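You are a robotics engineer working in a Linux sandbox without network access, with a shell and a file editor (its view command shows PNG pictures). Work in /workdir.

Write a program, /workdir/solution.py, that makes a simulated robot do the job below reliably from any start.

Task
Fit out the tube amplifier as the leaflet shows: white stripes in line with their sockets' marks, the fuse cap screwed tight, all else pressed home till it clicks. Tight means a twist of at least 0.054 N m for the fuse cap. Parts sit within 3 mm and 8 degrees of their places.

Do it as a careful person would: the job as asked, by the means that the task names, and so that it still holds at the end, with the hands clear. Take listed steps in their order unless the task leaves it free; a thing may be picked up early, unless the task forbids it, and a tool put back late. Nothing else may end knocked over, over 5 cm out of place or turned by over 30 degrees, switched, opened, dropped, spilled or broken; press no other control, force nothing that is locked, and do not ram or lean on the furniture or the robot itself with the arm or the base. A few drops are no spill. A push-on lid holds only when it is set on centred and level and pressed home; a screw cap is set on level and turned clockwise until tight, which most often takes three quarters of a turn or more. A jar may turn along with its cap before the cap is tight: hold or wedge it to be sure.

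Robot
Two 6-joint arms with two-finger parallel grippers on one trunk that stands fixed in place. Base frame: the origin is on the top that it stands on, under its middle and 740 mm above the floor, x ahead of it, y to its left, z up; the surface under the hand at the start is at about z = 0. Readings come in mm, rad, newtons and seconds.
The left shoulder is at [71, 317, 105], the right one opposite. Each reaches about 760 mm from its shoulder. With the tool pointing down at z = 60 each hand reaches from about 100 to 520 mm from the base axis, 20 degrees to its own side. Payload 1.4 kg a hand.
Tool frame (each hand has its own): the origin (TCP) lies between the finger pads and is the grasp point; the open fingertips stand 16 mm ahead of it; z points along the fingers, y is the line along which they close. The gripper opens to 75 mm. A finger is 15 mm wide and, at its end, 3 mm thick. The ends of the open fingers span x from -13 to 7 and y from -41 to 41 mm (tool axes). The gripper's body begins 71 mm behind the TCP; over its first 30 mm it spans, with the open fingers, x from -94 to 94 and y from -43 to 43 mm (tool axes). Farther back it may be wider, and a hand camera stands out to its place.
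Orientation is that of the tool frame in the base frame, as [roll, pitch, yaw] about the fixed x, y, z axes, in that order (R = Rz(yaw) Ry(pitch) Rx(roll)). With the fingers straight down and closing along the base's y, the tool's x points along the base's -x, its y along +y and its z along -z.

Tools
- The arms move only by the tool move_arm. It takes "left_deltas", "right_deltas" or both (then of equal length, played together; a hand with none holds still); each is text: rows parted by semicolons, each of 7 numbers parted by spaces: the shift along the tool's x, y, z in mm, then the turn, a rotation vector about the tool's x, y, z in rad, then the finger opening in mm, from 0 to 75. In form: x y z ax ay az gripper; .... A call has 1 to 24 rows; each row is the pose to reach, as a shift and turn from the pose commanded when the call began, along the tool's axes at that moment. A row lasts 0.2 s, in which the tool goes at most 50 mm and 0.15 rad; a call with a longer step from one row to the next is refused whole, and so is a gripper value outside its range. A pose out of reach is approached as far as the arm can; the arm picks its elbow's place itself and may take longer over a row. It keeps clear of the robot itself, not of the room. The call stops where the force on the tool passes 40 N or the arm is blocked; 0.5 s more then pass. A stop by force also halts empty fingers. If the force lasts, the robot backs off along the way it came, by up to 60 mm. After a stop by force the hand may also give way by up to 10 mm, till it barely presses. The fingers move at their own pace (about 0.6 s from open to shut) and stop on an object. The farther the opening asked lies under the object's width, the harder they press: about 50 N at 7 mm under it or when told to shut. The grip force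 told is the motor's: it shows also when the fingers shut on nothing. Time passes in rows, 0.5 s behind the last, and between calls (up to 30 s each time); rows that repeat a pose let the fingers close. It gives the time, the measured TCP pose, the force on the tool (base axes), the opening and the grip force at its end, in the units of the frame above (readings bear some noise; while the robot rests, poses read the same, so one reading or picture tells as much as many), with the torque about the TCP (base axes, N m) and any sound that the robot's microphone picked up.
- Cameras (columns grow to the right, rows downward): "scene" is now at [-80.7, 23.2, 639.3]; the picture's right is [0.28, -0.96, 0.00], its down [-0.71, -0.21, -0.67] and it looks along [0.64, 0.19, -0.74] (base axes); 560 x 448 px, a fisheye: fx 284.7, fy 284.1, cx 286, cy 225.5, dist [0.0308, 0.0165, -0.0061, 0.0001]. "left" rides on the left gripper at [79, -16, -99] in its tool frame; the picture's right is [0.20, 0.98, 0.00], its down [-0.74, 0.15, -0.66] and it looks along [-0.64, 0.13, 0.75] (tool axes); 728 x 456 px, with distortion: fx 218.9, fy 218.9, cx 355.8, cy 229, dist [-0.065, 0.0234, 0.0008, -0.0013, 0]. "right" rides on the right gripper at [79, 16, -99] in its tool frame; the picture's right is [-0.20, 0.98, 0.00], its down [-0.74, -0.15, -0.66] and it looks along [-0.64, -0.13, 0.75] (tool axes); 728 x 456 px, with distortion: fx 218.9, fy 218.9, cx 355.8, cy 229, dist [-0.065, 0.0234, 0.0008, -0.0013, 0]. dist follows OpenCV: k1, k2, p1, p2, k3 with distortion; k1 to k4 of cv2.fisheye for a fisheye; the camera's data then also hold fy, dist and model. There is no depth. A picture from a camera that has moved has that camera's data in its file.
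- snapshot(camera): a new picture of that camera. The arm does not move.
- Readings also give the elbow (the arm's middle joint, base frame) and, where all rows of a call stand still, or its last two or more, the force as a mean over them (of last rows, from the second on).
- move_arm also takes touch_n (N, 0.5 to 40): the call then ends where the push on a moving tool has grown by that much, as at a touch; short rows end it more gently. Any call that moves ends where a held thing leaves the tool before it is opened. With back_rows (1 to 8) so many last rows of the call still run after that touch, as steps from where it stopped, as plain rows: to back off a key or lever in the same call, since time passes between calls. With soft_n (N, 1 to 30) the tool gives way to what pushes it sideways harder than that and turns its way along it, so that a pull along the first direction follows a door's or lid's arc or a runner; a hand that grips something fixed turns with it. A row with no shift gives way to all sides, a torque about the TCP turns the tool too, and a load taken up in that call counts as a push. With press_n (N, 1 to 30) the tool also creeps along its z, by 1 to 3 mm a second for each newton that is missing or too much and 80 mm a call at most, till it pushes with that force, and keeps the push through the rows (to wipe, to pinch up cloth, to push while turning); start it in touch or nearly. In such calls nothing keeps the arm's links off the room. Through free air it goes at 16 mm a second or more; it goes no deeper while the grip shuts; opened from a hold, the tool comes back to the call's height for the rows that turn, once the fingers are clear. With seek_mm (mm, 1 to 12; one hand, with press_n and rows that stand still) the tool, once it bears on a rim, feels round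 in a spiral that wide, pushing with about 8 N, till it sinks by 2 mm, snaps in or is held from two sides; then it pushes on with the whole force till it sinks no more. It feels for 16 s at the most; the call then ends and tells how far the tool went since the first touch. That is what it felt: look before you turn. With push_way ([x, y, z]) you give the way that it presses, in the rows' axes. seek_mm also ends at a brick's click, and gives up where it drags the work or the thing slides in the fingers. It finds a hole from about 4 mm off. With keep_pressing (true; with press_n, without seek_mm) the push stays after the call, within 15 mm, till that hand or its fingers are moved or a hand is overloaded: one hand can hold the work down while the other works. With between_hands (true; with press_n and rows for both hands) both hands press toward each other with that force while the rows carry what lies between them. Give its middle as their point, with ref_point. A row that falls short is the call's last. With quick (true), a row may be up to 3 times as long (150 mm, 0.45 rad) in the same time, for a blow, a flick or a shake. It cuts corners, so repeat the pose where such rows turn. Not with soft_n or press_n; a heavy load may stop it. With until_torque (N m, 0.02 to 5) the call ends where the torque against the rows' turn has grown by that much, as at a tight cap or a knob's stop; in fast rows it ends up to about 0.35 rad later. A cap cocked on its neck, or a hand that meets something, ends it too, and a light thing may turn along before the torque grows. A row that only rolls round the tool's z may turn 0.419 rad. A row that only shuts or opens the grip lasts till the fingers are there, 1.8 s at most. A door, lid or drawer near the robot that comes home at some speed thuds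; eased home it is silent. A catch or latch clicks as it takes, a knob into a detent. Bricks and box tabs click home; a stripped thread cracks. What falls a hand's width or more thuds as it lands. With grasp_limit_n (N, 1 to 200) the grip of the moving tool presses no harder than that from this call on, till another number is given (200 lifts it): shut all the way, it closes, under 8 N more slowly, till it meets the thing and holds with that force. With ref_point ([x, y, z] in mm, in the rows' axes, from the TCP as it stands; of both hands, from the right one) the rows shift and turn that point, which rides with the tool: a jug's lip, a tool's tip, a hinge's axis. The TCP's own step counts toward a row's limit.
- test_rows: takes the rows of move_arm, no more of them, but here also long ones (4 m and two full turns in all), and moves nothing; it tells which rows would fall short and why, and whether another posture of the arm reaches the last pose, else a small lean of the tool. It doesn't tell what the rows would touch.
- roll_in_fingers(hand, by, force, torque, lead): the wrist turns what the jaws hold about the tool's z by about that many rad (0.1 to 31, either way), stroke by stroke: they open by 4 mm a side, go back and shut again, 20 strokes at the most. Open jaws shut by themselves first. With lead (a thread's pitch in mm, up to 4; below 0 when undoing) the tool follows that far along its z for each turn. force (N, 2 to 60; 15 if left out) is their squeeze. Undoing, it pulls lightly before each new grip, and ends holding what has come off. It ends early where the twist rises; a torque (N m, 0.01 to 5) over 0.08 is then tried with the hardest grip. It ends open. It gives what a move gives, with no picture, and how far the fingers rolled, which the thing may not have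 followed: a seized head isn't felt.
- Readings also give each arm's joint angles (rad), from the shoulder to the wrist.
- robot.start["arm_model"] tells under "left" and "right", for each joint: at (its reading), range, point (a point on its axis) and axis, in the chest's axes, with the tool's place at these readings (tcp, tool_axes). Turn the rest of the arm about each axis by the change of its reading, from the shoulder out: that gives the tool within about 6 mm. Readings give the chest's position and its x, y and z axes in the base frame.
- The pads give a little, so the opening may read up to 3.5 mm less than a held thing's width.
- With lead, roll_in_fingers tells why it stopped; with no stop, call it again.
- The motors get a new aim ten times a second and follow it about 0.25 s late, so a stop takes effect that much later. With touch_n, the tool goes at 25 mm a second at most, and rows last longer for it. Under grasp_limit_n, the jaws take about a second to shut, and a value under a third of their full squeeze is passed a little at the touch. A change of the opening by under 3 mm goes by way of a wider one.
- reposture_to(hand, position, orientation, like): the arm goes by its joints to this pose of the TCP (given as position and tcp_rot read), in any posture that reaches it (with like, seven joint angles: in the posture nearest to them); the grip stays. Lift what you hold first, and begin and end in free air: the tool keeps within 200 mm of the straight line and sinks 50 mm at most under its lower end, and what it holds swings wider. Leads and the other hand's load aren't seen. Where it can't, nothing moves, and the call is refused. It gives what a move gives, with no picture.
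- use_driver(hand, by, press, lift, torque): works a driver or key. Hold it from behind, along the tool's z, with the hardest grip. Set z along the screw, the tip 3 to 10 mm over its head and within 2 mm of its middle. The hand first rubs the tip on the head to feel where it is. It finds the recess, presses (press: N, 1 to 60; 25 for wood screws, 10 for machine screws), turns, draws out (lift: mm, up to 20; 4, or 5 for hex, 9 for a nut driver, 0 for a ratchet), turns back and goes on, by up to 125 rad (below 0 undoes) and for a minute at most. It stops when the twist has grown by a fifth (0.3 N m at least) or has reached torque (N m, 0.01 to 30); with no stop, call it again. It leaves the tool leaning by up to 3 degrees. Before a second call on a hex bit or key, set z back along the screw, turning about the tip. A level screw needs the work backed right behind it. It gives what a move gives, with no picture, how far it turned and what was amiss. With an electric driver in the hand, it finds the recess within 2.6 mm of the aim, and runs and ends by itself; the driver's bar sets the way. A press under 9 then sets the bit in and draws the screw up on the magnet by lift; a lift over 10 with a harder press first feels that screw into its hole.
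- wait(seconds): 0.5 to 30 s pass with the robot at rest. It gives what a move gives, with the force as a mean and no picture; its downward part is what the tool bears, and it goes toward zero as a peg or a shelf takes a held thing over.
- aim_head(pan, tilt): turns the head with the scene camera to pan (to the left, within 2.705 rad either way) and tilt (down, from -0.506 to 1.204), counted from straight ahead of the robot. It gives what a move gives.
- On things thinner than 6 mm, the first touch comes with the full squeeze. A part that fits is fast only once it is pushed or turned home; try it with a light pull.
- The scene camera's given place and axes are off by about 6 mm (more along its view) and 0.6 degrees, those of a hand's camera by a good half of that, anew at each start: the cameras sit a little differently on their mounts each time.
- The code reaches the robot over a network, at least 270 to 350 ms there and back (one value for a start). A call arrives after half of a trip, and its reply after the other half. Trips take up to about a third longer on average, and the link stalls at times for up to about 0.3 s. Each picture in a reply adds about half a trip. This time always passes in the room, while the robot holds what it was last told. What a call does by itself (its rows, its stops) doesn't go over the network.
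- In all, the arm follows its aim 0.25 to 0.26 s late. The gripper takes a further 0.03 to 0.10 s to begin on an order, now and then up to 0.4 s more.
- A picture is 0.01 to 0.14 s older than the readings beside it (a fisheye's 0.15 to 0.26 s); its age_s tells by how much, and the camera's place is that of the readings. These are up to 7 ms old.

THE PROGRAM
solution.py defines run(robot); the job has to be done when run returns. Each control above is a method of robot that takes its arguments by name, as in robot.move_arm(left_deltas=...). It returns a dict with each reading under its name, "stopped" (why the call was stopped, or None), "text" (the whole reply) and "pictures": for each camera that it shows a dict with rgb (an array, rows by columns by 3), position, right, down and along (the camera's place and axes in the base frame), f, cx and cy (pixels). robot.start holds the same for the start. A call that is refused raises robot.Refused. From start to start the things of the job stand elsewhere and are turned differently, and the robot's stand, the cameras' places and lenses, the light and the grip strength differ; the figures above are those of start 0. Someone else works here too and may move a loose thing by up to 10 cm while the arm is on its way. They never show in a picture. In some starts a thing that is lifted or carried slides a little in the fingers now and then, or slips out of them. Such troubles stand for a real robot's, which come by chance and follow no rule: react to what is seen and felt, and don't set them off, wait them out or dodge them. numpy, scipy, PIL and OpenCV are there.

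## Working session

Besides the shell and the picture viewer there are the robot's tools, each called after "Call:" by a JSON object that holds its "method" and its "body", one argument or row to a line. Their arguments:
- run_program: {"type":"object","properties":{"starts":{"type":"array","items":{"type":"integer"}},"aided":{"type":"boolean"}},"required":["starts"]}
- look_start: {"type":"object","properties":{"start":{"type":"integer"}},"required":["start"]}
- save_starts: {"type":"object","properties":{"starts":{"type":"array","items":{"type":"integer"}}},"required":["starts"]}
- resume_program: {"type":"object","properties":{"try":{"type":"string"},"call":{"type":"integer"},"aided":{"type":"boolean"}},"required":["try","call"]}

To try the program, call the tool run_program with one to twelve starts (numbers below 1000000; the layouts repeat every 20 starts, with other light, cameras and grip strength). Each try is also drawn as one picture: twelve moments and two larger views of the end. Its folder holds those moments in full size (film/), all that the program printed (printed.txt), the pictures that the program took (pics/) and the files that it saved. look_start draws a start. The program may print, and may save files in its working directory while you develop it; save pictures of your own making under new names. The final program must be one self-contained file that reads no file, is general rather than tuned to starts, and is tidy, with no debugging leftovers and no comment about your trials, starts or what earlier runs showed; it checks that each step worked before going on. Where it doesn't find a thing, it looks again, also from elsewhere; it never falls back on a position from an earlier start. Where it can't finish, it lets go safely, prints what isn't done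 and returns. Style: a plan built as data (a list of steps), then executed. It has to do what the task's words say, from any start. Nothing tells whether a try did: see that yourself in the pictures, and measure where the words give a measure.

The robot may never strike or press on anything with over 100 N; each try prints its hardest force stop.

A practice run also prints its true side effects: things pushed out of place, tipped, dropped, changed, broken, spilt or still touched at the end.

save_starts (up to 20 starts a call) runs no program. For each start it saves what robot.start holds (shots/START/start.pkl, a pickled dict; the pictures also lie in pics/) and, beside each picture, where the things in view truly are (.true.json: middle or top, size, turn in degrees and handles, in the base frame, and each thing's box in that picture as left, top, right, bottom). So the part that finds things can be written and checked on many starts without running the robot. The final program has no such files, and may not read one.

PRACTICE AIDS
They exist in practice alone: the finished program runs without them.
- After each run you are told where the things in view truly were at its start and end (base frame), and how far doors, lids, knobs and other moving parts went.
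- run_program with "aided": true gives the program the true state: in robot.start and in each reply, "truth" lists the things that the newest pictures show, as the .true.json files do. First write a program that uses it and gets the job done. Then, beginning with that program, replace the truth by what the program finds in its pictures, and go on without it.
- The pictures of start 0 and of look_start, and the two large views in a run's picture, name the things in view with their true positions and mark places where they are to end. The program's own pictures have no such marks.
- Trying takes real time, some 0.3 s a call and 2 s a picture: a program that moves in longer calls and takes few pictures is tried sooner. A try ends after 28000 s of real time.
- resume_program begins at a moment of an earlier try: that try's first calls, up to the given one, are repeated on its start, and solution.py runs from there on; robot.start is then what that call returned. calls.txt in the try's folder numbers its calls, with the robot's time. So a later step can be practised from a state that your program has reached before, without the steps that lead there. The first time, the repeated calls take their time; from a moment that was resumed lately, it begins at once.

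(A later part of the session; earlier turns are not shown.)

```bash
cd /workdir && wc -l src/*.py dev/*.py && cat src/a_geometry.py src/c_kit.py
```

```text
   196 src/a_geometry.py
   237 src/b_vision.py
   227 src/c_kit.py
   245 src/d_arm.py
   273 src/e_cell.py
   317 src/f_work.py
    24 src/g_run.py
    36 dev/ba.py
    33 dev/ba1.py
     9 dev/ba2.py
    44 dev/ba3.py
    26 dev/ba4.py
    76 dev/base.py
     6 dev/calls.py
   100 dev/debug.py
    37 dev/debug_old.py
    53 dev/dry.py
    11 dev/e1.py
    40 dev/e10.py
    30 dev/e2.py
    37 dev/e3.py
    15 dev/e4.py
    14 dev/e5.py
    19 dev/e6.py
    29 dev/e7.py
    31 dev/e8.py
    21 dev/e9.py
     3 dev/ed.py
   100 dev/exp.py
    49 dev/fing.py
    13 dev/fits.py
    20 dev/fric.py
     8 dev/gap.py
    24 dev/geo.py
    14 dev/holds.py
    21 dev/kfit.py
    28 dev/kin.py
    44 dev/lib.py
    14 dev/mont.py
    11 dev/peaks.py
     5 dev/pics.py
    21 dev/pres.py
     9 dev/rect.py
    31 dev/resid.py
    48 dev/ringmap.py
    32 dev/scene.py
    12 dev/showmap.py
    12 dev/t1.py
    10 dev/t2.py
    17 dev/t3.py
    19 dev/t4.py
     8 dev/t5.py
    23 dev/t6.py
    32 dev/tools.py
     8 dev/truth.py
  2822 total
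import cv2
import numpy as np
from scipy.spatial.transform import Rotation

cv2.setNumThreads(1)
UP = np.array([0., 0., 1.])


# ---------------------------------------------------------------- poses (4 x 4, mm)

def turn(vector):
    return cv2.Rodrigues(np.asarray(vector, float))[0]


def turn_vector(matrix):
    return Rotation.from_matrix(matrix[:3, :3]).as_rotvec()


def pose(place=(0, 0, 0), axes=None):
    result = np.eye(4)
    result[:3, 3] = place
    if axes is not None:
        result[:3, :3] = axes
    return result


def flat_pose(x, y, z=0., yaw=0.):
    return pose((x, y, z), turn((0, 0, yaw)))


def inverse(T):
    return pose(-T[:3, :3].T @ T[:3, 3], T[:3, :3].T)


def apply(T, points):
    return np.asarray(points, float) @ T[:3, :3].T + T[:3, 3]


def nudge(step):
    """The pose for a small step: a shift (mm) and a turn (rad)."""
    return pose(step[:3], turn(step[3:]))


def step_of(T):
    return np.r_[T[:3, 3], turn_vector(T)]


def yaw_of(T):
    return np.arctan2(T[1, 0] - T[0, 1], T[0, 0] + T[1, 1])


def tilt_of(T):
    return np.arccos(np.clip(T[2, 2], -1, 1))


def wrap(angle):
    return (angle + np.pi) % (2 * np.pi) - np.pi


def unit(v):
    return v / (np.linalg.norm(v, axis=-1, keepdims=True) + 1e-12)


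def spread(mm, degrees):
    """Standard deviations of a step, from numbers or triples."""
    return np.r_[np.broadcast_to(mm, 3), np.radians(np.broadcast_to(degrees, 3))]


# ---------------------------------------------------------------- solids

class Round:
    """A body of revolution about an upright axis.

    profile: (radius, height) from bottom to top; rings: circles that show as edges;
    ridges: circles that show as thin bright lines; clear: it hides nothing (glass).
    """

    def __init__(self, profile, rings=(), ridges=(), at=(0, 0), clear=False, sides=True):
        self.profile = np.array(profile, float)
        self.circles = [(r, z, 0) for r, z in rings] + [(r, z, 1) for r, z in ridges]
        self.at = np.array([at[0], at[1], 0.])
        self.clear, self.sides = clear, sides

    def edges(self, eye, gap):
        """Points, tangents and kinds of the edges seen from eye."""
        eye = eye - self.at
        out = []
        for r, z, kind in self.circles:
            a = np.linspace(0, 2 * np.pi, max(10, int(6.3 * round(r) / gap)), endpoint=False)
            c, s = np.cos(a), np.sin(a)
            out.append(np.c_[r * c, r * s, z + 0 * a, -s, c, 0 * a, kind + 0 * a])
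        far, towards = np.hypot(eye[0], eye[1]) + 1e-9, np.arctan2(eye[1], eye[0])
        for (r0, z0), (r1, z1) in zip(self.profile, self.profile[1:] if self.sides else []):
            count = int(round(np.hypot(r1 - r0, z1 - z0)) / gap)
            if z1 - z0 < .5 or count == 0:
                continue
            slope = (r1 - r0) / (z1 - z0)
            cosine = (r0 + slope * (eye[2] - z0)) / far
            if abs(cosine) > .97:
                continue
            t = (np.arange(count) + .5) / count
            for side in (-1, 1):
                a = towards + side * np.arccos(cosine)
                r, c, s = r0 + t * (r1 - r0), np.cos(a), np.sin(a)
                way = np.tile(unit(np.array([slope * c, slope * s, 1])), (count, 1))
                out.append(np.c_[r * c, r * s, z0 + t * (z1 - z0), way, 0 * t])
        out = np.vstack(out) if out else np.zeros((0, 7))
        out[:, :3] += self.at
        return out

    def hides(self, eye, points, margin):
        """Which points lie behind this solid, made larger by margin."""
        eye, d = eye - self.at, eye - points
        p = points - self.at
        hidden = np.zeros(len(p), bool)
        dz = np.where(np.abs(d[:, 2]) < 1e-6, 1e-6, d[:, 2])
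        for (r0, z0), (r1, z1) in zip(self.profile, self.profile[1:]):
            if z1 - z0 < .5:
                continue
            k = (r1 - r0) / (z1 - z0)
            ta, tb = (z0 - margin - p[:, 2]) / dz, (z1 + margin - p[:, 2]) / dz
            lo, hi = np.maximum(np.minimum(ta, tb), 0), np.minimum(np.maximum(ta, tb), 1)
            r = r0 + margin + k * (p[:, 2] - z0)
            a = d[:, 0] ** 2 + d[:, 1] ** 2 - (k * dz) ** 2
            b = p[:, 0] * d[:, 0] + p[:, 1] * d[:, 1] - r * k * dz
            c = p[:, 0] ** 2 + p[:, 1] ** 2 - r ** 2
            for t in (lo, hi, np.clip(-b / np.where(a > 1e-9, a, 1e-9), lo, hi)):
                hidden |= (lo < hi) & (a * t * t + 2 * b * t + c < 0)
        return hidden

    def distance(self, points):
        """How far points lie outside the cylinder that holds this solid."""
        p = points - self.at
        side = np.hypot(p[..., 0], p[..., 1]) - self.profile[:, 0].max()
        ends = np.maximum(self.profile[0, 1] - p[..., 2], p[..., 2] - self.profile[-1, 1])
        return np.hypot(np.maximum(side, 0), np.maximum(ends, 0)) + np.minimum(np.maximum(side, ends), 0)


class Block:
    """An upright box; shows names the edges to use: t(op), b(ottom), u(pright)."""

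    clear = False

    def __init__(self, xs, ys, zs, shows='tu'):
        self.lo, self.hi = np.array([xs, ys, zs], float).T
        self.shows = shows

    def edges(self, eye, gap):
        out, ends = [np.zeros((0, 7))], (self.lo, self.hi)
        for axis in range(3):
            i, j = [k for k in range(3) if k != axis]
            count = int(round(self.hi[axis] - self.lo[axis]) / (1.5 * gap))
            for a in (0, 1):
                for b in (0, 1):
                    if count and ('u' if axis == 2 else 'bt'[b]) in self.shows:
                        rows = np.zeros((count, 7))
                        t = (np.arange(count) + .5) / count
                        rows[:, axis] = self.lo[axis] + t * (self.hi[axis] - self.lo[axis])
                        rows[:, i], rows[:, j], rows[:, 3 + axis] = ends[a][i], ends[b][j], 1
                        out.append(rows)
        return np.vstack(out)

    def hides(self, eye, points, margin):
        d = eye - points
        d = np.where(np.abs(d) < 1e-6, 1e-6, d)
        ta, tb = (self.lo - margin - points) / d, (self.hi + margin - points) / d
        return np.maximum(np.minimum(ta, tb).max(1), 0) < np.minimum(np.maximum(ta, tb).min(1), 1)

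    def distance(self, points):
        d = np.maximum(self.lo - points, points - self.hi)
        return np.linalg.norm(np.maximum(d, 0), axis=-1) + np.minimum(d.max(-1), 0)


def seen_edges(shown, blockers, eye, gap=2., around=()):
    """The edges of the shown (pose, solids) pairs, as rows of point, tangent and kind.

    Left out is what they themselves or the things around hide, and what lies behind or close beside a blocker.
    """
    rows = []
    for T, solids in shown:
        local_eye = apply(inverse(T), eye)
        e = np.vstack([s.edges(local_eye, gap) for s in solids])
        rows.append(np.c_[apply(T, e[:, :3]), e[:, 3:6] @ T[:3, :3].T, e[:, 6]])
    rows = np.vstack(rows)
    for pairs, margin in ((shown, -.25), (around, -.25), (blockers, 1.5)):
        for T, solids in pairs:
            back = inverse(T)
            local_eye, points = apply(back, eye), apply(back, rows[:, :3])
            hidden = np.zeros(len(rows), bool)
            for s in solids:
                if margin > 0 or not s.clear:
                    hidden |= s.hides(local_eye, points, margin)
            rows = rows[~hidden]
    return rows


# ---------------------------------------------------------------- the kit (x to the back, y to the left)

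def cap_of(radius, base, rise, pieces=4):
    """The profile of a rounded top."""
    return [(radius * np.cos(a), base + rise * np.sin(a)) for a in np.linspace(0, np.pi / 2, pieces + 1)[1:]]


DECK = 46.
BOARD = 8.
FUSE_HOLDER, PILOT = (-60, 110.2), (-60.2, 45)
SHAFTS = [(-60, -20), (-60, -80)]
SMALL_SOCKETS = [(-9, 115.2), (-9, 63.1), (-9, 11)]
OCTAL_SOCKETS = [(54, 30), (54, -30), (-3, -45), (-11, -108)]

CHASSIS = [
    Block((-83.7, 83.7), (-138.8, 138.8), (0, DECK), 't'),
    Block((41.3, 67.3), (73.7, 133.3), (DECK, 107.6), 'tub'), Block((31, 77), (79, 128), (DECK, 103), ''),
    Block((41.2, 67.1), (-133, -79.4), (DECK, 94.8), 'tub'), Block((31, 77), (-128, -85), (DECK, 90), ''),
    Round([(7.8, DECK), (7.8, 65.9)], [(7.8, DECK), (7.8, 65.9), (4.65, 65.9)], at=FUSE_HOLDER),
    Round([(8.75, DECK), (8.75, 55.6)], [(8.75, DECK), (8.75, 55.6), (5.6, 55.6)], at=PILOT),
    *[Round([(2.85, 49), (2.85, 61.3)], [(2.85, 61.3)], at=at) for at in SHAFTS],
    *[Round([(12.5, DECK), (12.5, 59.6)], [(12.5, DECK)], [(11.8, 59.6)], at=at) for at in SMALL_SOCKETS],
    *[Round([(16.3, DECK), (16.3, 57.1)], [(16.3, DECK), (16.3, 57.1), (5.8, 57.1)], at=at) for at in OCTAL_SOCKETS]]
LEFT_TRAY = [
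    Block((-49.6, 249.5), (-119.5, 119.5), (0, BOARD), 't'), Block((-48.1, -33.9), (-42.7, 42.7), (7.9, 8.1), 't'),
    Block((54.8, 85.2), (-85.2, 85.2), (BOARD, 16), 't'), Block((-13.1, 13.1), (-43.1, -16.9), (BOARD, 15.8), 't'),
    Block((-11.6, 11.6), (78.4, 101.6), (BOARD, 19.8), 't')]
RIGHT_TRAY = [
    Block((-64.6, 234.5), (-119.5, 119.5), (0, BOARD), 't'), Block((-63.1, -48.9), (-42.7, 42.7), (7.9, 8.1), 't'),
    Block((66.5, 103.2), (-103, 103), (BOARD, 21.8), 't')]


class Kind:
    """A kind of part; its frame has the origin at its foot and, if it has one, the white stripe towards -x.

    The fingers take it at grip_at above its foot, where it is width thick, with force newtons.
    Over the chassis its foot is free above free_at, meets the socket at rim_at and is home at home_at.
    """

    def __init__(self, solids, width, grip_at, force, free_at, rim_at, home_at, keyed=False, most_lean=65):
        self.solids, self.width, self.grip_at, self.force = solids, width, grip_at, force
        self.free_at, self.rim_at, self.home_at = free_at, rim_at, home_at
        self.keyed, self.most_lean = keyed, most_lean
        self.height = max(s.profile[-1, 1] for s in solids)
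        self.radius = max(s.profile[:, 0].max() for s in solids)


def cylinder(radius, bottom, top, **more):
    return Round([(radius, bottom), (radius, top)], [(radius, bottom), (radius, top)], **more)


def octal(base_top, body, width, grip_at):
    solids = [Round([(4, 0), (4, 11.9)], sides=False), cylinder(BASE_RADIUS, 11.9, base_top), *body]
    return Kind(solids, width, grip_at, 30, 57.1, 57.1, 45.5, keyed=True)


BASE_RADIUS = 15.65
FUSE = Kind([Round([(3.05, 0), (3.05, 31), (2.7, 31.5)], [(3.1, 0), (3.1, 5.8), (3.1, 26.2), (2.75, 31.45)])],
            6.2, 29.5, 12, 66, 66, 46)
BULB = Kind([cylinder(4.5, 0, 12.4), Round([(5.45, 15), (5.45, 22.5)] + cap_of(5.45, 22.5, 5.5, 2), clear=True)],
            11, 21, 15, 55.6, 55.6, 46)
DOME = Kind([Round([(11.8, 0), (11.8, 9)], [(11.9, .5)]),
             Round([(11.3, 9), (11.3, 28)] + cap_of(11.3, 28, 10), [(11.35, 9)])],
            22.5, 20, 22, 74, 55.6, 46)
CAP = Kind([Round([(11.25, 0), (11.3, 22.4), (9, 24)], [(11.25, .6), (11.15, 22.4)])],
           22.5, 14, 20, 78, 66, 63, most_lean=0)
CAP_TIGHT_AT, PITCH = 60., 1.3
KNOB = Kind([Round([(13.4, 0), (13.4, 18), (9.7, 20.3)], [(13.4, .55), (13.45, 18), (7.9, 20.25)])],
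            26.5, 13, 25, 61.3, 61.3, 49)
SMALL_TUBE = Kind([Round([(6, 0), (6, 8)], sides=False),
                   Round([(5, 19), (5, 37)], [(8.5, 18.4), (8.5, 37.6)], sides=False),
                   Round([(10.3, 8), (10.3, 43)] + cap_of(10.3, 43, 9) + [(1, 55)], [(10.35, 8.55)], clear=True)],
                  20.6, 30, 22, 59.6, 55, 47)
SHIELD = Kind([Round([(14.7, 0), (14.6, 60.2)], [(14.7, .3), (14.6, 60), (4.7, 60.6)])],
              29.2, 42, 25, 102, 59.6, 46)
RECTIFIER = octal(33, [Round([(9, 45), (9, 68)], [(12.2, 44.1), (12.2, 71.7)], sides=False),
                       Round([(14.4, 34), (14.4, 77)] + cap_of(14.4, 77, 10), clear=True)], 28.6, 60)
CAPACITOR = octal(33.4, [cylinder(17.45, 33.2, 85.9)], 34.8, 62)
OUTPUT_TUBE = octal(33.5, [Round([(9.5, 49), (9.5, 80)], [(11.7, 48), (11.7, 83.4)], sides=False),
                           Round([(15, 35), (15.8, 40), (19.3, 61), (19.3, 72), (13.4, 87), (13.3, 100), (5, 108)],
                                 clear=True)], 38.6, 66)


class Station:
    """The chassis or a tray, standing level on the table, somewhere within area (x and y ranges)."""

    def __init__(self, name, solids, area):
        self.name, self.solids, self.area, self.pose = name, solids, area, np.eye(4)


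class Part:
    """A loose part: its pose is given in its station's frame, its seat in the chassis's."""

    def __init__(self, name, kind, station, place, socket, yaw=0.):
        self.name, self.kind, self.station = name, kind, station
        self.pose, self.seat = flat_pose(*place, np.radians(yaw)), flat_pose(*socket, kind.home_at)
        self.came_from, self.fitted = (station, self.pose), False
        self.in_holder = kind not in (DOME, CAP, KNOB, SHIELD)

    def in_base(self):
        return self.station.pose @ self.pose


class Bench:
    """What stands on the table. The parts begin in their trays' holders; pictures confirm or correct that."""

    def __init__(self):
        self.chassis = Station('chassis', CHASSIS, ((160, 500), (-60, 340)))
        left = Station('left tray', LEFT_TRAY, ((90, 400), (280, 640)))
        right = Station('right tray', RIGHT_TRAY, ((90, 400), (-440, -60)))
        self.stations, self.fixtures = [self.chassis, left, right], []
        parts = [
            Part('bulb', BULB, left, (0, -30, BOARD), PILOT),
            Part('fuse', FUSE, left, (0, 90, BOARD), FUSE_HOLDER),
            Part('dome', DOME, left, (0, -90, BOARD), PILOT),
            Part('fuse cap', CAP, left, (0, 30, BOARD), FUSE_HOLDER),
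            Part('knob 1', KNOB, right, (0, 40, BOARD), SHAFTS[0]),
            Part('knob 2', KNOB, right, (0, -40, BOARD), SHAFTS[1]),
            Part('rectifier', RECTIFIER, right, (85, 85, 10), OCTAL_SOCKETS[0], 35),
            Part('capacitor', CAPACITOR, right, (85, 25, 10), OCTAL_SOCKETS[1], -50),
            Part('output tube 1', OUTPUT_TUBE, right, (85, -85, 10), OCTAL_SOCKETS[3], 60),
            Part('output tube 2', OUTPUT_TUBE, right, (85, -30, 10), OCTAL_SOCKETS[2], -25)]
        for k, (y, socket) in enumerate(zip((-70, 0, 70), SMALL_SOCKETS[::-1])):
            parts.append(Part(f'small tube {k + 1}', SMALL_TUBE, left, (70, y, 10), socket))
            parts.append(Part(f'shield {k + 1}', SHIELD, left, (140, y, BOARD), socket))
        self.parts = {part.name: part for part in parts}

    def parts_at(self, station, but=()):
        return [(p.pose, p.kind.solids) for p in self.parts.values() if p.station is station and p not in but]

    def ground(self, places):
        """The height of the table, or of the flat of a station, at these places."""
        heights = np.zeros(len(places))
        for station in self.stations:
            local = apply(inverse(station.pose), np.c_[places, heights])[:, :2]
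            for block in (s for s in station.solids if isinstance(s, Block)):
                over = ((local > block.lo[:2]) & (local < block.hi[:2])).all(1)
                heights[over] = np.maximum(heights[over], block.hi[2])
        return heights

    def obstacles(self, but=()):
        found = [(s.pose, s.solids) for s in self.stations] + self.fixtures
        return found + [(p.in_base(), p.kind.solids) for p in self.parts.values() if p.station and p not in but]


# ---------------------------------------------------------------- the gripper (tool frame)

# One finger's corners and the edges that its own camera sees; y counts from its inner face.
FINGER = np.array([(6.5, 0, 17), (-7, 0, 16), (6.5, 2.5, 17), (-7, 2.5, 16), (6.6, 7.5, -12), (-30, 7.5, -12),
                   (7, 1, -52), (7, 25, -52), (-64, 25, -52), (7, 25, -70), (7, 1, -70), (-80, 2, -70), (-80, 25, -70)])
FINGER_EDGES = [((6.54, 2.82, 14.4), (6.61, 7.23, -10.35)), ((6.62, 8.13, -13.35), (6.79, 21.35, -45.34)),
                ((-8.23, -.08, 12.24), (-39.95, 1.5, -23.57)), ((3.5, .16, 16.09), (-5.44, -.12, 14.34))]
PAD = np.array([-.5, 0, 8.])      # the middle of the grip
PALM = np.array([(x, y, z) for x in (8, -94) for y in (-48, 48) for z in (-66, -100)], float)


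def fingers(opening):
    return [(FINGER + (0, opening / 2, 0)) * (1, side, 1) for side in (1, -1)]


def finger_edges(opening):
    rows = []
    for side in (1, -1):
        for ends in FINGER_EDGES:
            a, b = (np.array(ends) + (0, opening / 2, 0)) * (1, side, 1)
            t = np.linspace(0, 1, int(np.linalg.norm(b - a) / 1.2))[:, None]
            rows.append(np.c_[a + t * (b - a), 0 * t + unit(b - a), 0 * t])
    return np.vstack(rows)


def hand_balls(opening, camera):
    """Balls (centre, radius) that fill the fingers, the palm, the wrist and the camera."""
    finger = []
    for z in np.arange(14, -66, -6.):
        back, thick = np.interp(-z, (-16, 70), (-7, -80)), np.interp(-z, (-17, 12, 52), (2.5, 7.5, 25))
        r = max(thick / 2, 2.)
        count = max(2, int((6.5 - back) / (2 * r + 3)) + 1)
        finger += [(x, opening / 2 + r, z, r) for x in np.linspace(6.5 - r, back + r, count)]
        finger += [(x, opening / 2 + y, z, 2) for x in (4.5, back - 1) for y in (2, 2 * r - 1) if r > 3]
    body = [(x, y, -84, 18) for x in (-9, -32, -55, -78) for y in (-32, -11, 11, 32)]
    body += [(x, y, -71, 4) for x, y in grid((-92, 6, 14), (-45, 45, 15)) if x in (-92, 6) or abs(y) == 45]
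    wrist = [(-44, 0, -125, 36), (-44, 0, -165, 40), (-90, 0, -165, 36)]
    stalk = [(*(camera * (1 - t) + t * np.array([-20, 0, -120])), 9) for t in np.linspace(.2, .9, 5)]
    finger = np.array(finger)
    return np.vstack([finger, finger * (1, -1, 1, 1), body, wrist, stalk, (*camera, 21)])


def stripe_angle(picture, view):
    """By how much the white stripe on an octal base is turned from where view has it; None if it doesn't show."""
    eye = inverse(view)[:3, 3]
    angles = np.arctan2(eye[1], eye[0]) + np.radians(np.arange(-76, 76.1, .5))
    points = np.stack(np.broadcast_arrays(BASE_RADIUS * np.cos(angles), BASE_RADIUS * np.sin(angles),
                                          np.arange(14, 30.)[:, None]), 2)
    white = np.percentile(picture.colours(picture.project(apply(view, points))).min(2), 30, axis=0)
    smooth = np.convolve(white, np.ones(21) / 21, 'same')
    rise = smooth - np.maximum(np.roll(smooth, 26), np.roll(smooth, -26))
    k = 26 + np.argmax(rise[26:-26])
    if rise[k] < 20:
        return None
    near = slice(k - 22, k + 23)
    weight = np.clip((white[near] - smooth[k]) / rise[k] + .7, 0, .4)
    return wrap(weight @ angles[near] / weight.sum() - np.pi)


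def part_balls(kind):
    """Balls that fill a part."""
    r = kind.radius
    return np.array([(0, 0, z, r) for z in np.linspace(.6 * r, kind.height - .6 * r, int(kind.height / r) + 1)])


def clearance(tools, balls, obstacles):
    """For each tool pose, the least gap between the balls and the table or an obstacle."""
    centres = balls[:, :3] @ tools[:, :3, :3].transpose(0, 2, 1) + tools[:, None, :3, 3]
    gaps = centres[..., 2] - balls[:, 3]
    radii = np.broadcast_to(balls[:, 3], gaps.shape)
    low = gaps < 200
    points, radii, least = centres[low], radii[low], gaps[low]
    for T, solids in obstacles:
        local = apply(inverse(T), points)
        near = np.flatnonzero(np.hypot(local[:, 0], local[:, 1]) < (320 if len(solids) > 2 and
                                                                   isinstance(solids[0], Block) else 110))
        for s in solids:
            least[near] = np.minimum(least[near], s.distance(local[near]) - radii[near])
    gaps[low] = least
    return gaps.min(1)
```

```bash
cd /workdir && cat src/d_arm.py
```

```text
# ---------------------------------------------------------------- the arms

JOINTS = [0, 1, 3, 4, 5, 6]                              # the six of the seven readings that move
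FRICTION = np.array([3., 7., 4., 4., 5., 4.5]) / 1000    # rad by which a moving joint trails its aim
EASE = .2                                                # rad by which a hand in free air may lean to reach
STIFFNESS = np.array([80., 80., 80., 10., 10., 10.])     # N m per rad between a joint and its aim


def leaning(place, heading, lean):
    """A tool pose: the fingers point down and, by lean, towards heading; they close level."""
    return pose(place, turn((0, 0, heading)) @ turn((0, -lean, 0)) @ np.diag([-1., 1., -1.]))


def heading_of(tools):
    return np.arctan2(-tools[..., 0, 1], tools[..., 1, 1])


def between(a, b, count):
    """count poses from a (left out) to b, on a straight line."""
    way = turn_vector(a[:3, :3].T @ b[:3, :3])
    return [pose(a[:3, 3] + t * (b[:3, 3] - a[:3, 3]), a[:3, :3] @ turn(t * way))
            for t in np.arange(1, count + 1) / count]


class Kinematics:
    """An arm's geometry; joint angles and poses come in stacks."""

    def __init__(self, model, chest):
        self.at, self.limits = np.array(model['at'])[JOINTS], np.array(model['range'])[JOINTS]
        self.points, self.axes = np.array(model['point'])[JOINTS] + chest, unit(np.array(model['axis'])[JOINTS])
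        u, _, vt = np.linalg.svd(np.array(model['tool_axes']).T)
        self.tool = pose(np.array(model['tcp']) + chest, u @ vt)
        self.base = self.points[0]

    def forward(self, q):
        """Tool poses and Jacobians (base frame)."""
        q = np.atleast_2d(q)
        T = np.tile(np.eye(4), (len(q), 1, 1))
        axes, points = [], []
        for axis, point, angle in zip(self.axes, self.points, (q - self.at).T):
            axes.append(T[:, :3, :3] @ axis)
            points.append(T[:, :3, :3] @ point + T[:, :3, 3])
            link = np.tile(np.eye(4), (len(q), 1, 1))
            link[:, :3, :3] = Rotation.from_rotvec(angle[:, None] * axis).as_matrix()
            link[:, :3, 3] = point - link[:, :3, :3] @ point
            T = T @ link
        T = T @ self.tool
        axes, points = np.stack(axes, 1), np.stack(points, 1)
        return T, np.concatenate([np.cross(axes, T[:, None, :3, 3] - points), axes], 2).transpose(0, 2, 1)

    def bearing(self, place):
        return np.arctan2(place[..., 1] - self.base[1], place[..., 0] - self.base[0])

    def solve(self, tools, near=None):
        """Joint angles for these poses, and whether they reach them."""
        tools = np.array(tools).reshape(-1, 4, 4)
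        q = np.tile([0, .3, 1.5, .9, 1.57, 0] if near is None else near, (len(tools), 1))
        if near is None:
            q[:, 0] = self.bearing(tools[:, :3, 3]) * self.axes[0, 2]
        for _ in range(25):
            T, J = self.forward(q)
            twist = Rotation.from_matrix(tools[:, :3, :3] @ T[:, :3, :3].transpose(0, 2, 1)).as_rotvec()
            miss = np.c_[tools[:, :3, 3] - T[:, :3, 3], 200 * twist]
            if np.abs(miss).max() < .005:
                break
            J[:, 3:] *= 200
            Jt = J.transpose(0, 2, 1)
            step = np.linalg.solve(Jt @ J + 30 * np.eye(6), Jt @ miss[..., None])[..., 0]
            q = q + step / np.maximum(1, np.abs(step).max(1, keepdims=True) / .5)
        return q, np.abs(miss).max(1) < .5

    def room(self, q):
        """How far the joints stay from their ends, and the elbow from being straight."""
        return (np.minimum(q - self.limits[:, 0], self.limits[:, 1] - q) - (0, 0, .25, 0, 0, 0)).min(1)


class Trouble(Exception):
    """A step did not work."""


class Lost(Trouble):
    """A station is not where it was."""

    def __init__(self, station):
        super().__init__(f'the {station.name} is not where it was')
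        self.station = station


class Arm:
    """One arm. Its true pose is that of the joints' readings plus their offsets, with a local correction."""

    def __init__(self, robot, name):
        self.robot, self.name = robot, name
        self.kin = Kinematics(robot.start['arm_model'][name], np.array(robot.start['chest position']))
        self.offsets, self.local, self.sag = np.zeros(6), np.eye(4), np.zeros(6)
        self.held, self.snaps = None, 0
        self.taken = self.hold = np.eye(4)      # the held part's pose in the tool: as gripped, and as last seen
        self.note(robot.start)
        self.aim, self.opening = self.joints.copy(), min(self.width, 75.)
        self.mount = inverse(self.read) @ Picture(robot.start['pictures'][name]).told
        self.mount_known = False

    def note(self, reply):
        axes = Rotation.from_euler('xyz', reply[self.name + '_tcp_rot']).as_matrix()
        self.read = pose(reply[self.name + '_position'], axes)
        self.joints = self.kin.solve(self.read, np.array(reply[self.name + '_joint angles'])[JOINTS])[0][0]
        self.width, self.twist = reply[self.name + '_grip_width'], reply[self.name + '_torque'][2]
        self.snaps += any(line.startswith('heard') and ('snap' in line or 'click' in line)
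                          for line in reply.get('text', '').splitlines())

    def modelled(self):
        """The tool's pose by the joint offsets alone."""
        return self.kin.forward(self.joints + self.offsets)[0][0]

    @property
    def tool(self):
        return self.modelled() @ self.local

    def joints_for(self, tools):
        """The joint readings at which the tool truly has these poses, and the room left to the joints' ends."""
        q, reached = self.kin.solve(np.array(tools).reshape(-1, 4, 4) @ inverse(self.local))
        return q - self.offsets, np.where(reached, self.kin.room(q - self.offsets), -1.)

    def outward(self, tools, lean):
        """These poses with the fingers leaning further away from the arm's base."""
        bearing, result = self.kin.bearing(tools[..., :3, 3]), tools.copy()
        axis = np.stack([np.sin(bearing), -np.cos(bearing), 0 * bearing], -1)
        result[..., :3, :3] = Rotation.from_rotvec(lean * axis).as_matrix() @ tools[..., :3, :3]
        return result

    def eased(self, tool, most=EASE):
        """A pose in free air, leaning outward as far as the wrist needs to reach it."""
        tries = [self.outward(tool, lean) for lean in np.arange(0, most + .01, .04)]
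        room = self.joints_for(tries)[1]
        return tries[np.argmax(np.minimum(room, .08))]

    def play(self, aims, opening=None, **options):
        """Sends the joints through these aims, a row each, or more rows where one would be too long."""
        self.opening = self.opening if opening is None else min(opening, 75.)
        aims = np.array([self.aim, *aims])
        poses, rows = self.kin.forward(aims)[0], []
        for a, b, start, end in zip(aims, aims[1:], poses, poses[1:]):
            way = step_of(inverse(start) @ end)
            count = int(max(np.linalg.norm(way[:3]) / 38, np.linalg.norm(way[3:]) / .125)) + 1
            rows += list(np.linspace(a, b, count + 1)[1:])
        for first in range(0, len(rows), 24):
            chunk = rows[first:first + 24]
            start, *poses = self.kin.forward([self.aim, *chunk])[0]
            text = '; '.join('%.3f %.3f %.3f %.5f %.5f %.5f %.2f' % (*step_of(inverse(start) @ T), self.opening)
                             for T in poses)
            try:
                reply = self.robot.move_arm(**{self.name + '_deltas': text}, **options)
            except self.robot.Refused as refusal:
                raise Trouble(f'a move of the {self.name} hand was refused: {refusal}')
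            self.note(reply)
            stop = reply['stopped'] or next((key for key in reply if 'out of reach' in key), None)
            self.aim = self.joints.copy() if stop else chunk[-1]
            if stop:
                raise Trouble(stop)
            if self.held and not self.grips(self.held.kind):
                raise Trouble(f'the {self.held.name} left the fingers')

    def line(self, goal, pace, start=None):
        """Joint angles along a straight line to a true pose, pace mm apart at most."""
        start = self.tool if start is None else start
        way = step_of(inverse(start) @ goal)
        count = int(max(np.linalg.norm(way[:3]) / pace, np.linalg.norm(way[3:]) / .1)) + 1
        q, room = self.joints_for(between(start, goal, count))
        if room.min() < 0:
            raise Trouble(f"a place is out of the {self.name} hand's reach")
        return q

    def glide(self, goal, pace=6.):
        """Goes straight to a true pose; joints that move are led by their friction."""
        path = self.line(goal, pace)
        change = path[-1] - self.joints
        lead = np.where(np.abs(change) > .003, np.sign(change) * FRICTION + self.sag, self.aim - self.joints)
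        self.play(np.vstack([path, path[-1], path[-1]]) + lead)

    def miss(self, goal):
        """How far the tool is from a pose: sideways and in height."""
        miss = (goal - self.tool)[:3, 3]
        return np.hypot(*miss[:2]), abs(miss[2])

    def approach(self, goal, along=-UP, within=.7, tries=3):
        """Comes to a true pose along a direction.

        Each joint first backs off, then runs one way only: so its friction is known, and it can go straight on.
        """
        q, beyond = self.joints_for([goal, pose(4 * along) @ goal])[0]
        way = np.where(beyond > q, 1., -1.)
        back = way * (2 * FRICTION + .006)
        for _ in range(tries):
            top = self.eased(pose(-max((goal - self.tool)[:3, 3] @ along, 0) * along) @ goal)
            across, lead = self.line(top, 8.), way * FRICTION + self.sag
            turning = across[-1] - np.outer([1, 1, .6, .3, .1], back)
            self.play(np.vstack([across - back, turning, self.line(goal, 6., top), q, q]) + lead)
            self.sag = np.clip(self.sag + .6 * (self.aim - self.joints - lead), -.016, .016)
            sideways, height = self.miss(goal)
            if sideways < within and height < 1 + within:
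                break

    def pushing(self, force, point):
        """By how much the aims must lead the joints for the tool to push with just this force at this point."""
        J, lever = self.kin.forward(self.joints + self.offsets)[1][0], point - self.tool[:3, 3]
        return J.T @ np.r_[force, np.cross(lever, force)] / 1000 / STIFFNESS

    def relax(self):
        """Takes the load off the joints."""
        self.play(np.linspace(self.aim, self.joints + self.sag, 5)[1:])

    def shut(self, force):
        self.play([self.aim] * 6, 0., grasp_limit_n=force)

    def open(self, opening):
        self.held = None
        self.play([self.aim] * 3, opening)

    def grips(self, kind):
        """Whether the shut fingers have something as thick as this kind between them."""
        return kind.width - 4 < self.width < kind.width + 2.5

    def picture(self):
        picture = Picture(self.robot.snapshot(camera=self.name)['pictures'][self.name])
        if not self.mount_known and self.width > 60:
            self.find_mount(picture)
        for points in fingers(self.width) + [PALM]:
            picture.cover(apply(inverse(self.mount), points), 2)
        return picture

    def find_mount(self, picture):
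        """Finds where the camera sits on the gripper, from the open fingers' edges."""
        view, root, edges = inverse(self.mount), np.diag(spread(4., .25)), finger_edges(self.width)
        fit = Fit(picture, view, lambda _: edges, root, search(picture, view, lambda _: edges, root, (4., 2.5, 1.5)))
        if fit.support > .6:
            self.mount, self.mount_known = inverse(fit.view), True

    def balls(self, opening):
        """Balls that fill the hand and what it holds."""
        if not self.held:
            return hand_balls(opening, self.mount[:3, 3])
        load = part_balls(self.held.kind)
        return np.vstack([hand_balls(self.width, self.mount[:3, 3]), np.c_[apply(self.hold, load[:, :3]), load[:, 3]]])
```

```bash
cd /workdir && cat src/e_cell.py
```

```text
# ---------------------------------------------------------------- seeing and moving

SEEN = .45      # the share of a model's edges that a picture must show for the thing to count as found


class Cell:
    """The robot at its bench. Sightings refine the stations' poses and the arms' joint offsets."""

    def __init__(self, robot):
        self.robot, self.bench = robot, Bench()
        self.left, self.right = self.arms = [Arm(robot, 'left'), Arm(robot, 'right')]
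        self.bench.fixtures = [(np.eye(4), [Round([(70, 0), (70, 135)], at=arm.kin.base)]) for arm in self.arms]
        self.bench.fixtures.append((np.eye(4), [Round([(35, 0), (35, 700)], at=(-20, 0))]))
        joints = np.radians([1., 1.5, 1.5, 2., 2., 3.])
        self.doubt = np.diag(np.r_[joints, joints, np.zeros(9)] ** 2)

    # ---- the scene camera

    def locate(self, station, picture):
        """Looks for a station in a picture of the scene camera; tells whether it is there."""
        shown, camera = [(np.eye(4), station.solids)] + self.bench.parts_at(station), inverse(picture.told)

        def edges_at(view):
            return seen_edges(shown, [], inverse(view)[:3, 3], 4.)

        places = grid((*station.area[0], 12), (*station.area[1], 12), (-.7, .7, .07))
        rows = edges_at(camera @ flat_pose(*places[:, :2].mean(0)))
        scores = sweep(picture, camera @ flat_poses(places), rows, picture.nearness(3.))
        fine, found = picture.nearness(1.2), []
        for place in best_places(places, scores, 6, 25):
            views = camera @ flat_poses(place + grid((-12, 12, 3), (-12, 12, 3), (-.08, .08, .02)))
            view = views[np.argmax(sweep(picture, views, edges_at(views[len(views) // 2]), fine, 300))]
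            view = Fit(picture, view, edges_at, np.diag(spread(4., (.4, .4, 1.2))), sigmas=(1.5, 1., .7)).view
            found.append((sweep(picture, view[None], edges_at(view), fine, 1000)[0], picture.told @ view))
        score, T = max(found, key=lambda f: f[0])
        if score > .38:
            station.pose, k = flat_pose(*T[:2, 3], 0, yaw_of(T)), 12 + 3 * self.bench.stations.index(station)
            self.doubt[k:k + 3], self.doubt[:, k:k + 3] = 0, 0
            self.doubt[k:k + 3, k:k + 3] = np.diag([8., 8., np.radians(1.)]) ** 2
        return score > .38

    def locate_all(self, stations, picture=None):
        """Finds these stations with the scene camera, turning the head and the arms aside for another view."""
        for view in [None] * bool(picture) + [(.2, 1., 0), (.6, .9, .5), (-.2, .9, .5), (.2, .8, 1.)]:
            if view:
                if view[2]:
                    for arm in self.arms:
                        self.park(arm, view[2])
                self.robot.aim_head(pan=view[0], tilt=view[1])
                picture = Picture(self.robot.snapshot(camera='scene')['pictures']['scene'])
            stations = [station for station in stations if not self.locate(station, picture)]
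            if not stations:
                return
        raise Trouble('the %s is not to be seen' % stations[0].name)

    # ---- the hands' cameras

    def sighting_slopes(self, arm, station):
        """How the tool's pose in a station (as a step of the tool) depends on the offsets and that station's pose."""
        slopes, tool = np.zeros((6, 21)), arm.modelled()
        J, back = arm.kin.forward(arm.joints + arm.offsets)[1][0], tool[:3, :3].T
        i, j = 6 * self.arms.index(arm), 12 + 3 * self.bench.stations.index(station)
        slopes[:, i:i + 6] = np.vstack([back @ J[:3], back @ J[3:]])
        slopes[:, j:j + 3] = -carried(inverse(tool) @ station.pose, np.eye(6)[:, [0, 1, 5]])
        return slopes

    def learn(self, arm, station, tool_in_station):
        """A Kalman step for the joint offsets and the stations' poses."""
        slopes = self.sighting_slopes(arm, station)
        miss = step_of(inverse(arm.modelled()) @ station.pose @ tool_in_station)
        gain = self.doubt @ slopes.T @ np.linalg.inv(slopes @ self.doubt @ slopes.T + np.diag(spread(2., .7) ** 2))
        change = gain @ miss
        self.doubt = self.doubt - gain @ slopes @ self.doubt
        for k, each in enumerate(self.arms):
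            each.offsets = each.offsets + change[6 * k:6 * k + 6]
        for each, (x, y, yaw) in zip(self.bench.stations, change[12:].reshape(3, 3)):
            each.pose = each.pose @ flat_pose(x, y, 0, yaw)

    def sight(self, arm, station, picture, but=(), fresh=False):
        """Finds the station in a hand's picture and corrects the tool's pose by it; fresh: after a long way."""
        shown = [(np.eye(4), station.solids)] + self.bench.parts_at(station, but)
        tool = inverse(station.pose) @ arm.tool
        blockers = [(p.pose, p.kind.solids) for p in but if p.station is station]
        if arm.held:
            blockers.append((tool @ arm.hold, arm.held.kind.solids))
        slopes = self.sighting_slopes(arm, station)
        doubt = np.diag(spread(2., .8) ** 2) + (slopes @ self.doubt @ slopes.T if fresh else 0)
        root, view = carried(tool, np.linalg.cholesky(doubt)), inverse(tool @ arm.mount)

        def edges_at(view):
            return seen_edges(shown, blockers, inverse(view)[:3, 3])

        fit = Fit(picture, view, edges_at, root)
        for wider, count, good in ((1.5, 2500, .66 if fresh else .58), (3., 12000, .55)):
            if fit.support < good:
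                start = search(picture, view, edges_at, wider * root, count=count)
                fit = max(fit, Fit(picture, view, edges_at, wider * root, start), key=lambda f: f.support)
        if fit.support > SEEN and fit.count > 100:
            tool = inverse(arm.mount @ fit.view)
            if fresh:
                self.learn(arm, station, tool)
            arm.local = inverse(arm.modelled()) @ station.pose @ tool
            return fit
        return None

    def look(self, arm, station, but=(), fresh=False):
        """Takes a picture and corrects the tool's pose by the station in it."""
        for _ in range(2):
            picture = arm.picture()
            if self.sight(arm, station, picture, but, fresh):
                return picture
        raise Lost(station)

    def fit_part(self, arm, picture, part, at, root, start=None):
        """Fits a part near a pose in the base frame; returns the fit and the pose that it gives."""
        camera, back = arm.tool @ arm.mount, inverse(at)
        around = [(back @ s.pose, s.solids) for s in self.bench.stations]
        others = [(back @ p.in_base(), p.kind.solids) for p in self.bench.parts.values()
                  if p.station and p is not part and p.seat[:2, 3].tolist() != part.seat[:2, 3].tolist()
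                  and not any(s.clear for s in p.kind.solids)]

        def edges_at(view):
            return seen_edges([(np.eye(4), part.kind.solids)], others, inverse(view)[:3, 3], 1., around)

        view = inverse(camera) @ at
        fit = Fit(picture, view, edges_at, root, start and start(view, edges_at))
        return fit, camera @ fit.view

    def confirm(self, arm, picture, part):
        """Whether the part is where it is thought to be; corrects its place a little."""
        root = np.diag(spread((1.5, 1.5, .4), (.7, .7, .01)))
        fit, at = self.fit_part(arm, picture, part, part.in_base(), root)
        if part.in_holder:
            return fit.support > .3
        if fit.support > SEEN:
            middle = np.array([0, 0, part.kind.grip_at])
            shift = apply(at, middle) - apply(part.in_base(), middle)
            part.pose = inverse(part.station.pose) @ pose(shift * (1, 1, 0)) @ part.in_base()
        return fit.support > SEEN

    def find(self, arm, picture, part, within=140):
        """Looks for a part that stands somewhere near its last place; tells whether it was found."""
        camera, last = arm.tool @ arm.mount, part.in_base()
        places = last[:2, 3] + grid((-within, within, 2.5), (-within, within, 2.5))
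        for other in self.bench.parts.values():
            if other.station and other is not part:
                apart = np.linalg.norm(places - other.in_base()[:2, 3], axis=1)
                places = places[apart > other.kind.radius + part.kind.radius - 3]
        towards = camera[:2, 3] - places
        places = np.c_[places, np.arctan2(towards[:, 1], towards[:, 0]), self.bench.ground(places)]
        rows = seen_edges([(np.eye(4), part.kind.solids)], [], np.array([110., 0, 130]), 1.)
        views = inverse(camera) @ flat_poses(places[:, :3], places[:, 3])
        scores = sweep(picture, views, rows, picture.nearness(2.), 100)
        root, best = np.diag(spread((2.5, 2.5, .5), (.7, .7, .01))), (SEEN + .05, None)
        for x, y, _, z in best_places(places, scores, 8, 6):
            fit, at = self.fit_part(arm, picture, part, flat_pose(x, y, z, yaw_of(last)), root)
            if fit.count > 40 and fit.support > best[0]:
                best = fit.support, flat_pose(*at[:2, 3], z, yaw_of(last))
        if best[1] is not None:
            part.pose, part.in_holder = inverse(part.station.pose) @ best[1], False
        return best[1] is not None

    def see_hold(self, arm, picture):
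        """Corrects the held part's pose in the fingers by the picture, also if it has slid."""
        part, at = arm.held, arm.tool @ arm.taken
        pad = inverse(arm.taken) @ pose(PAD)
        pad[:3, :3] = turn((0, 0, np.arctan2(-pad[0, 1], pad[1, 1])))
        firm = carried(pad, np.diag(spread((.45, .25, .3), (.3, .7, .01))))
        loose = carried(pad, np.diag(spread((2., .4, 5.), (.4, 3., .01))))
        fit, found = self.fit_part(arm, picture, part, at, firm)
        slid, moved = self.fit_part(arm, picture, part, at, loose,
                                    lambda view, edges_at: search(picture, view, edges_at, loose, (3., 1.5), 1200))
        if slid.count > 100 and slid.support > .6 and fit.support < .4:
            fit, found = slid, moved
            arm.taken = inverse(arm.tool) @ found
        if fit.support > .5 and fit.count > 40:
            arm.hold = inverse(arm.tool) @ found
        if part.kind.keyed:
            angle = stripe_angle(picture, inverse(arm.mount) @ arm.hold)
            if angle is not None and abs(angle) > .25:
                arm.hold, arm.taken = (T @ flat_pose(0, 0, 0, angle) for T in (arm.hold, arm.taken))
        return fit

    # ---- ways through free air

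    def obstacles(self, arm, but=()):
        other = self.arms[arm is self.left].tool
        hand = Round([(95, other[2, 3] - 20), (95, other[2, 3] + 300)], at=apply(other, (-20, 0, -90)))
        return self.bench.obstacles(but) + [(np.eye(4), [hand])]

    def route(self, arm, goal, opening, wanted=18.):
        """Joint angles along a way to goal that keeps the hand and its load clear of all that is known."""
        start, end = arm.joints, arm.joints_for(goal)[0][0]
        balls, obstacles = arm.balls(opening), self.obstacles(arm)

        def shortfall(stops):
            stops = np.array(stops)
            lengths = np.linalg.norm(np.diff(arm.kin.forward(stops)[0][:, :3, 3], axis=0), axis=1)
            along = np.r_[0, np.cumsum(lengths + 150 * np.abs(np.diff(stops, axis=0)).max(1) + 1e-6)]
            t = np.union1d(np.linspace(0, along[-1], max(8, int(along[-1] / 22))), along)
            q = np.stack([np.interp(t, along, column) for column in stops.T], 1)
            gaps = clearance(arm.kin.forward(q + arm.offsets)[0], balls, obstacles)
            need = np.minimum(wanted, np.minimum(gaps[0] - 1 + .1 * t, gaps[-1] - 1 + .1 * (t[-1] - t)))
            return np.maximum(need - gaps, 0).max()

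        def raised(tool, rise, back):
            bearing = arm.kin.bearing(tool[:3, 3])
            q, room = arm.joints_for(arm.eased(pose((-back * np.cos(bearing), -back * np.sin(bearing), rise)) @ tool, .8))
            return q[0] if room[0] > .05 else None

        best, here = (shortfall([start, end]), [start, end]), arm.tool
        top = max(here[2, 3], goal[2, 3])
        for rise, back in [(0, 0), (30, 0), (60, 0), (30, 50), (90, 0), (60, 70), (120, 0), (100, 110), (150, 50)]:
            if best[0] <= 0:
                break
            vias = [raised(T, top + rise - T[2, 3], back) for T in (here, goal)]
            if all(q is not None for q in vias):
                best = min(best, (shortfall([start, *vias, end]), [start, *vias, end]), key=lambda b: b[0])
        if best[0] > wanted - 6:
            raise Trouble(f'there is no clear way for the {arm.name} hand')
        return best[1]

    def travel(self, arm, goal, opening=None):
        """Takes the hand through free air to a true pose."""
        arm.local, arm.sag = np.eye(4), arm.sag / 2
        if arm.joints_for(goal)[1][0] < .01:
            raise Trouble(f"a place is out of the {arm.name} hand's reach")
        narrow = min(opening or 75., arm.opening)
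        stops = self.route(arm, goal, narrow)
        aims, last = [], arm.kin.forward(arm.aim)[0][0]
        for a, b in zip(stops, stops[1:]):
            angles = np.linspace(a, b, 80)
            for q, T in zip(angles, arm.kin.forward(angles)[0]):
                way = step_of(inverse(last) @ T)
                if np.linalg.norm(way[:3]) > 28 or np.linalg.norm(way[3:]) > .105:
                    aims.append(q)
                    last = T
            aims.append(b)
            last = T
        arm.play(aims + aims[-1:] * 2, narrow)
        if opening and opening > narrow:
            arm.open(opening)

    def stand(self, arm, bearing, reach, height):
        """A pose for the hand, at a bearing from the arm's base that counts towards the arm's own side."""
        bearing = bearing if arm is self.left else -bearing
        x, y = arm.kin.base[:2] + reach * np.array([np.cos(bearing), np.sin(bearing)])
        return arm.eased(leaning((x, y, height), bearing, .1), .9)

    def park(self, arm, further=0.):
        """Takes an empty hand up and aside, unless it is there."""
        goal = self.stand(arm, .8 + further, 220, 190)
        if np.linalg.norm((goal - arm.tool)[:3, 3]) > 30:
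            self.travel(arm, goal, 75.)

    def survey(self):
        """Finds the stations, then lets each hand see the chassis and its tray from above."""
        chassis, *trays = self.bench.stations
        self.locate_all(self.bench.stations, Picture(self.robot.start['pictures']['scene']))
        for arm in self.arms:
            arm.glide(arm.eased(pose(max(165 - arm.tool[2, 3], 1) * UP) @ arm.tool, .6), 15.)
        for arm, tray in zip(self.arms, trays):
            for station, aim in ((tray, (40, 0, 0)), (chassis, (-50, 40 if arm is self.left else -130, 0))):
                place = apply(station.pose, aim)
                for back, height in ((30, 165), (70, 180)):
                    bearing = arm.kin.bearing(place)
                    reach = max(np.linalg.norm((place - arm.kin.base)[:2]) - back, 180)
                    self.travel(arm, self.stand(arm, bearing if arm is self.left else -bearing, reach, height), 75.)
                    if self.sight(arm, station, arm.picture(), fresh=True) and arm.mount_known:
                        break
        self.park(self.right)
```

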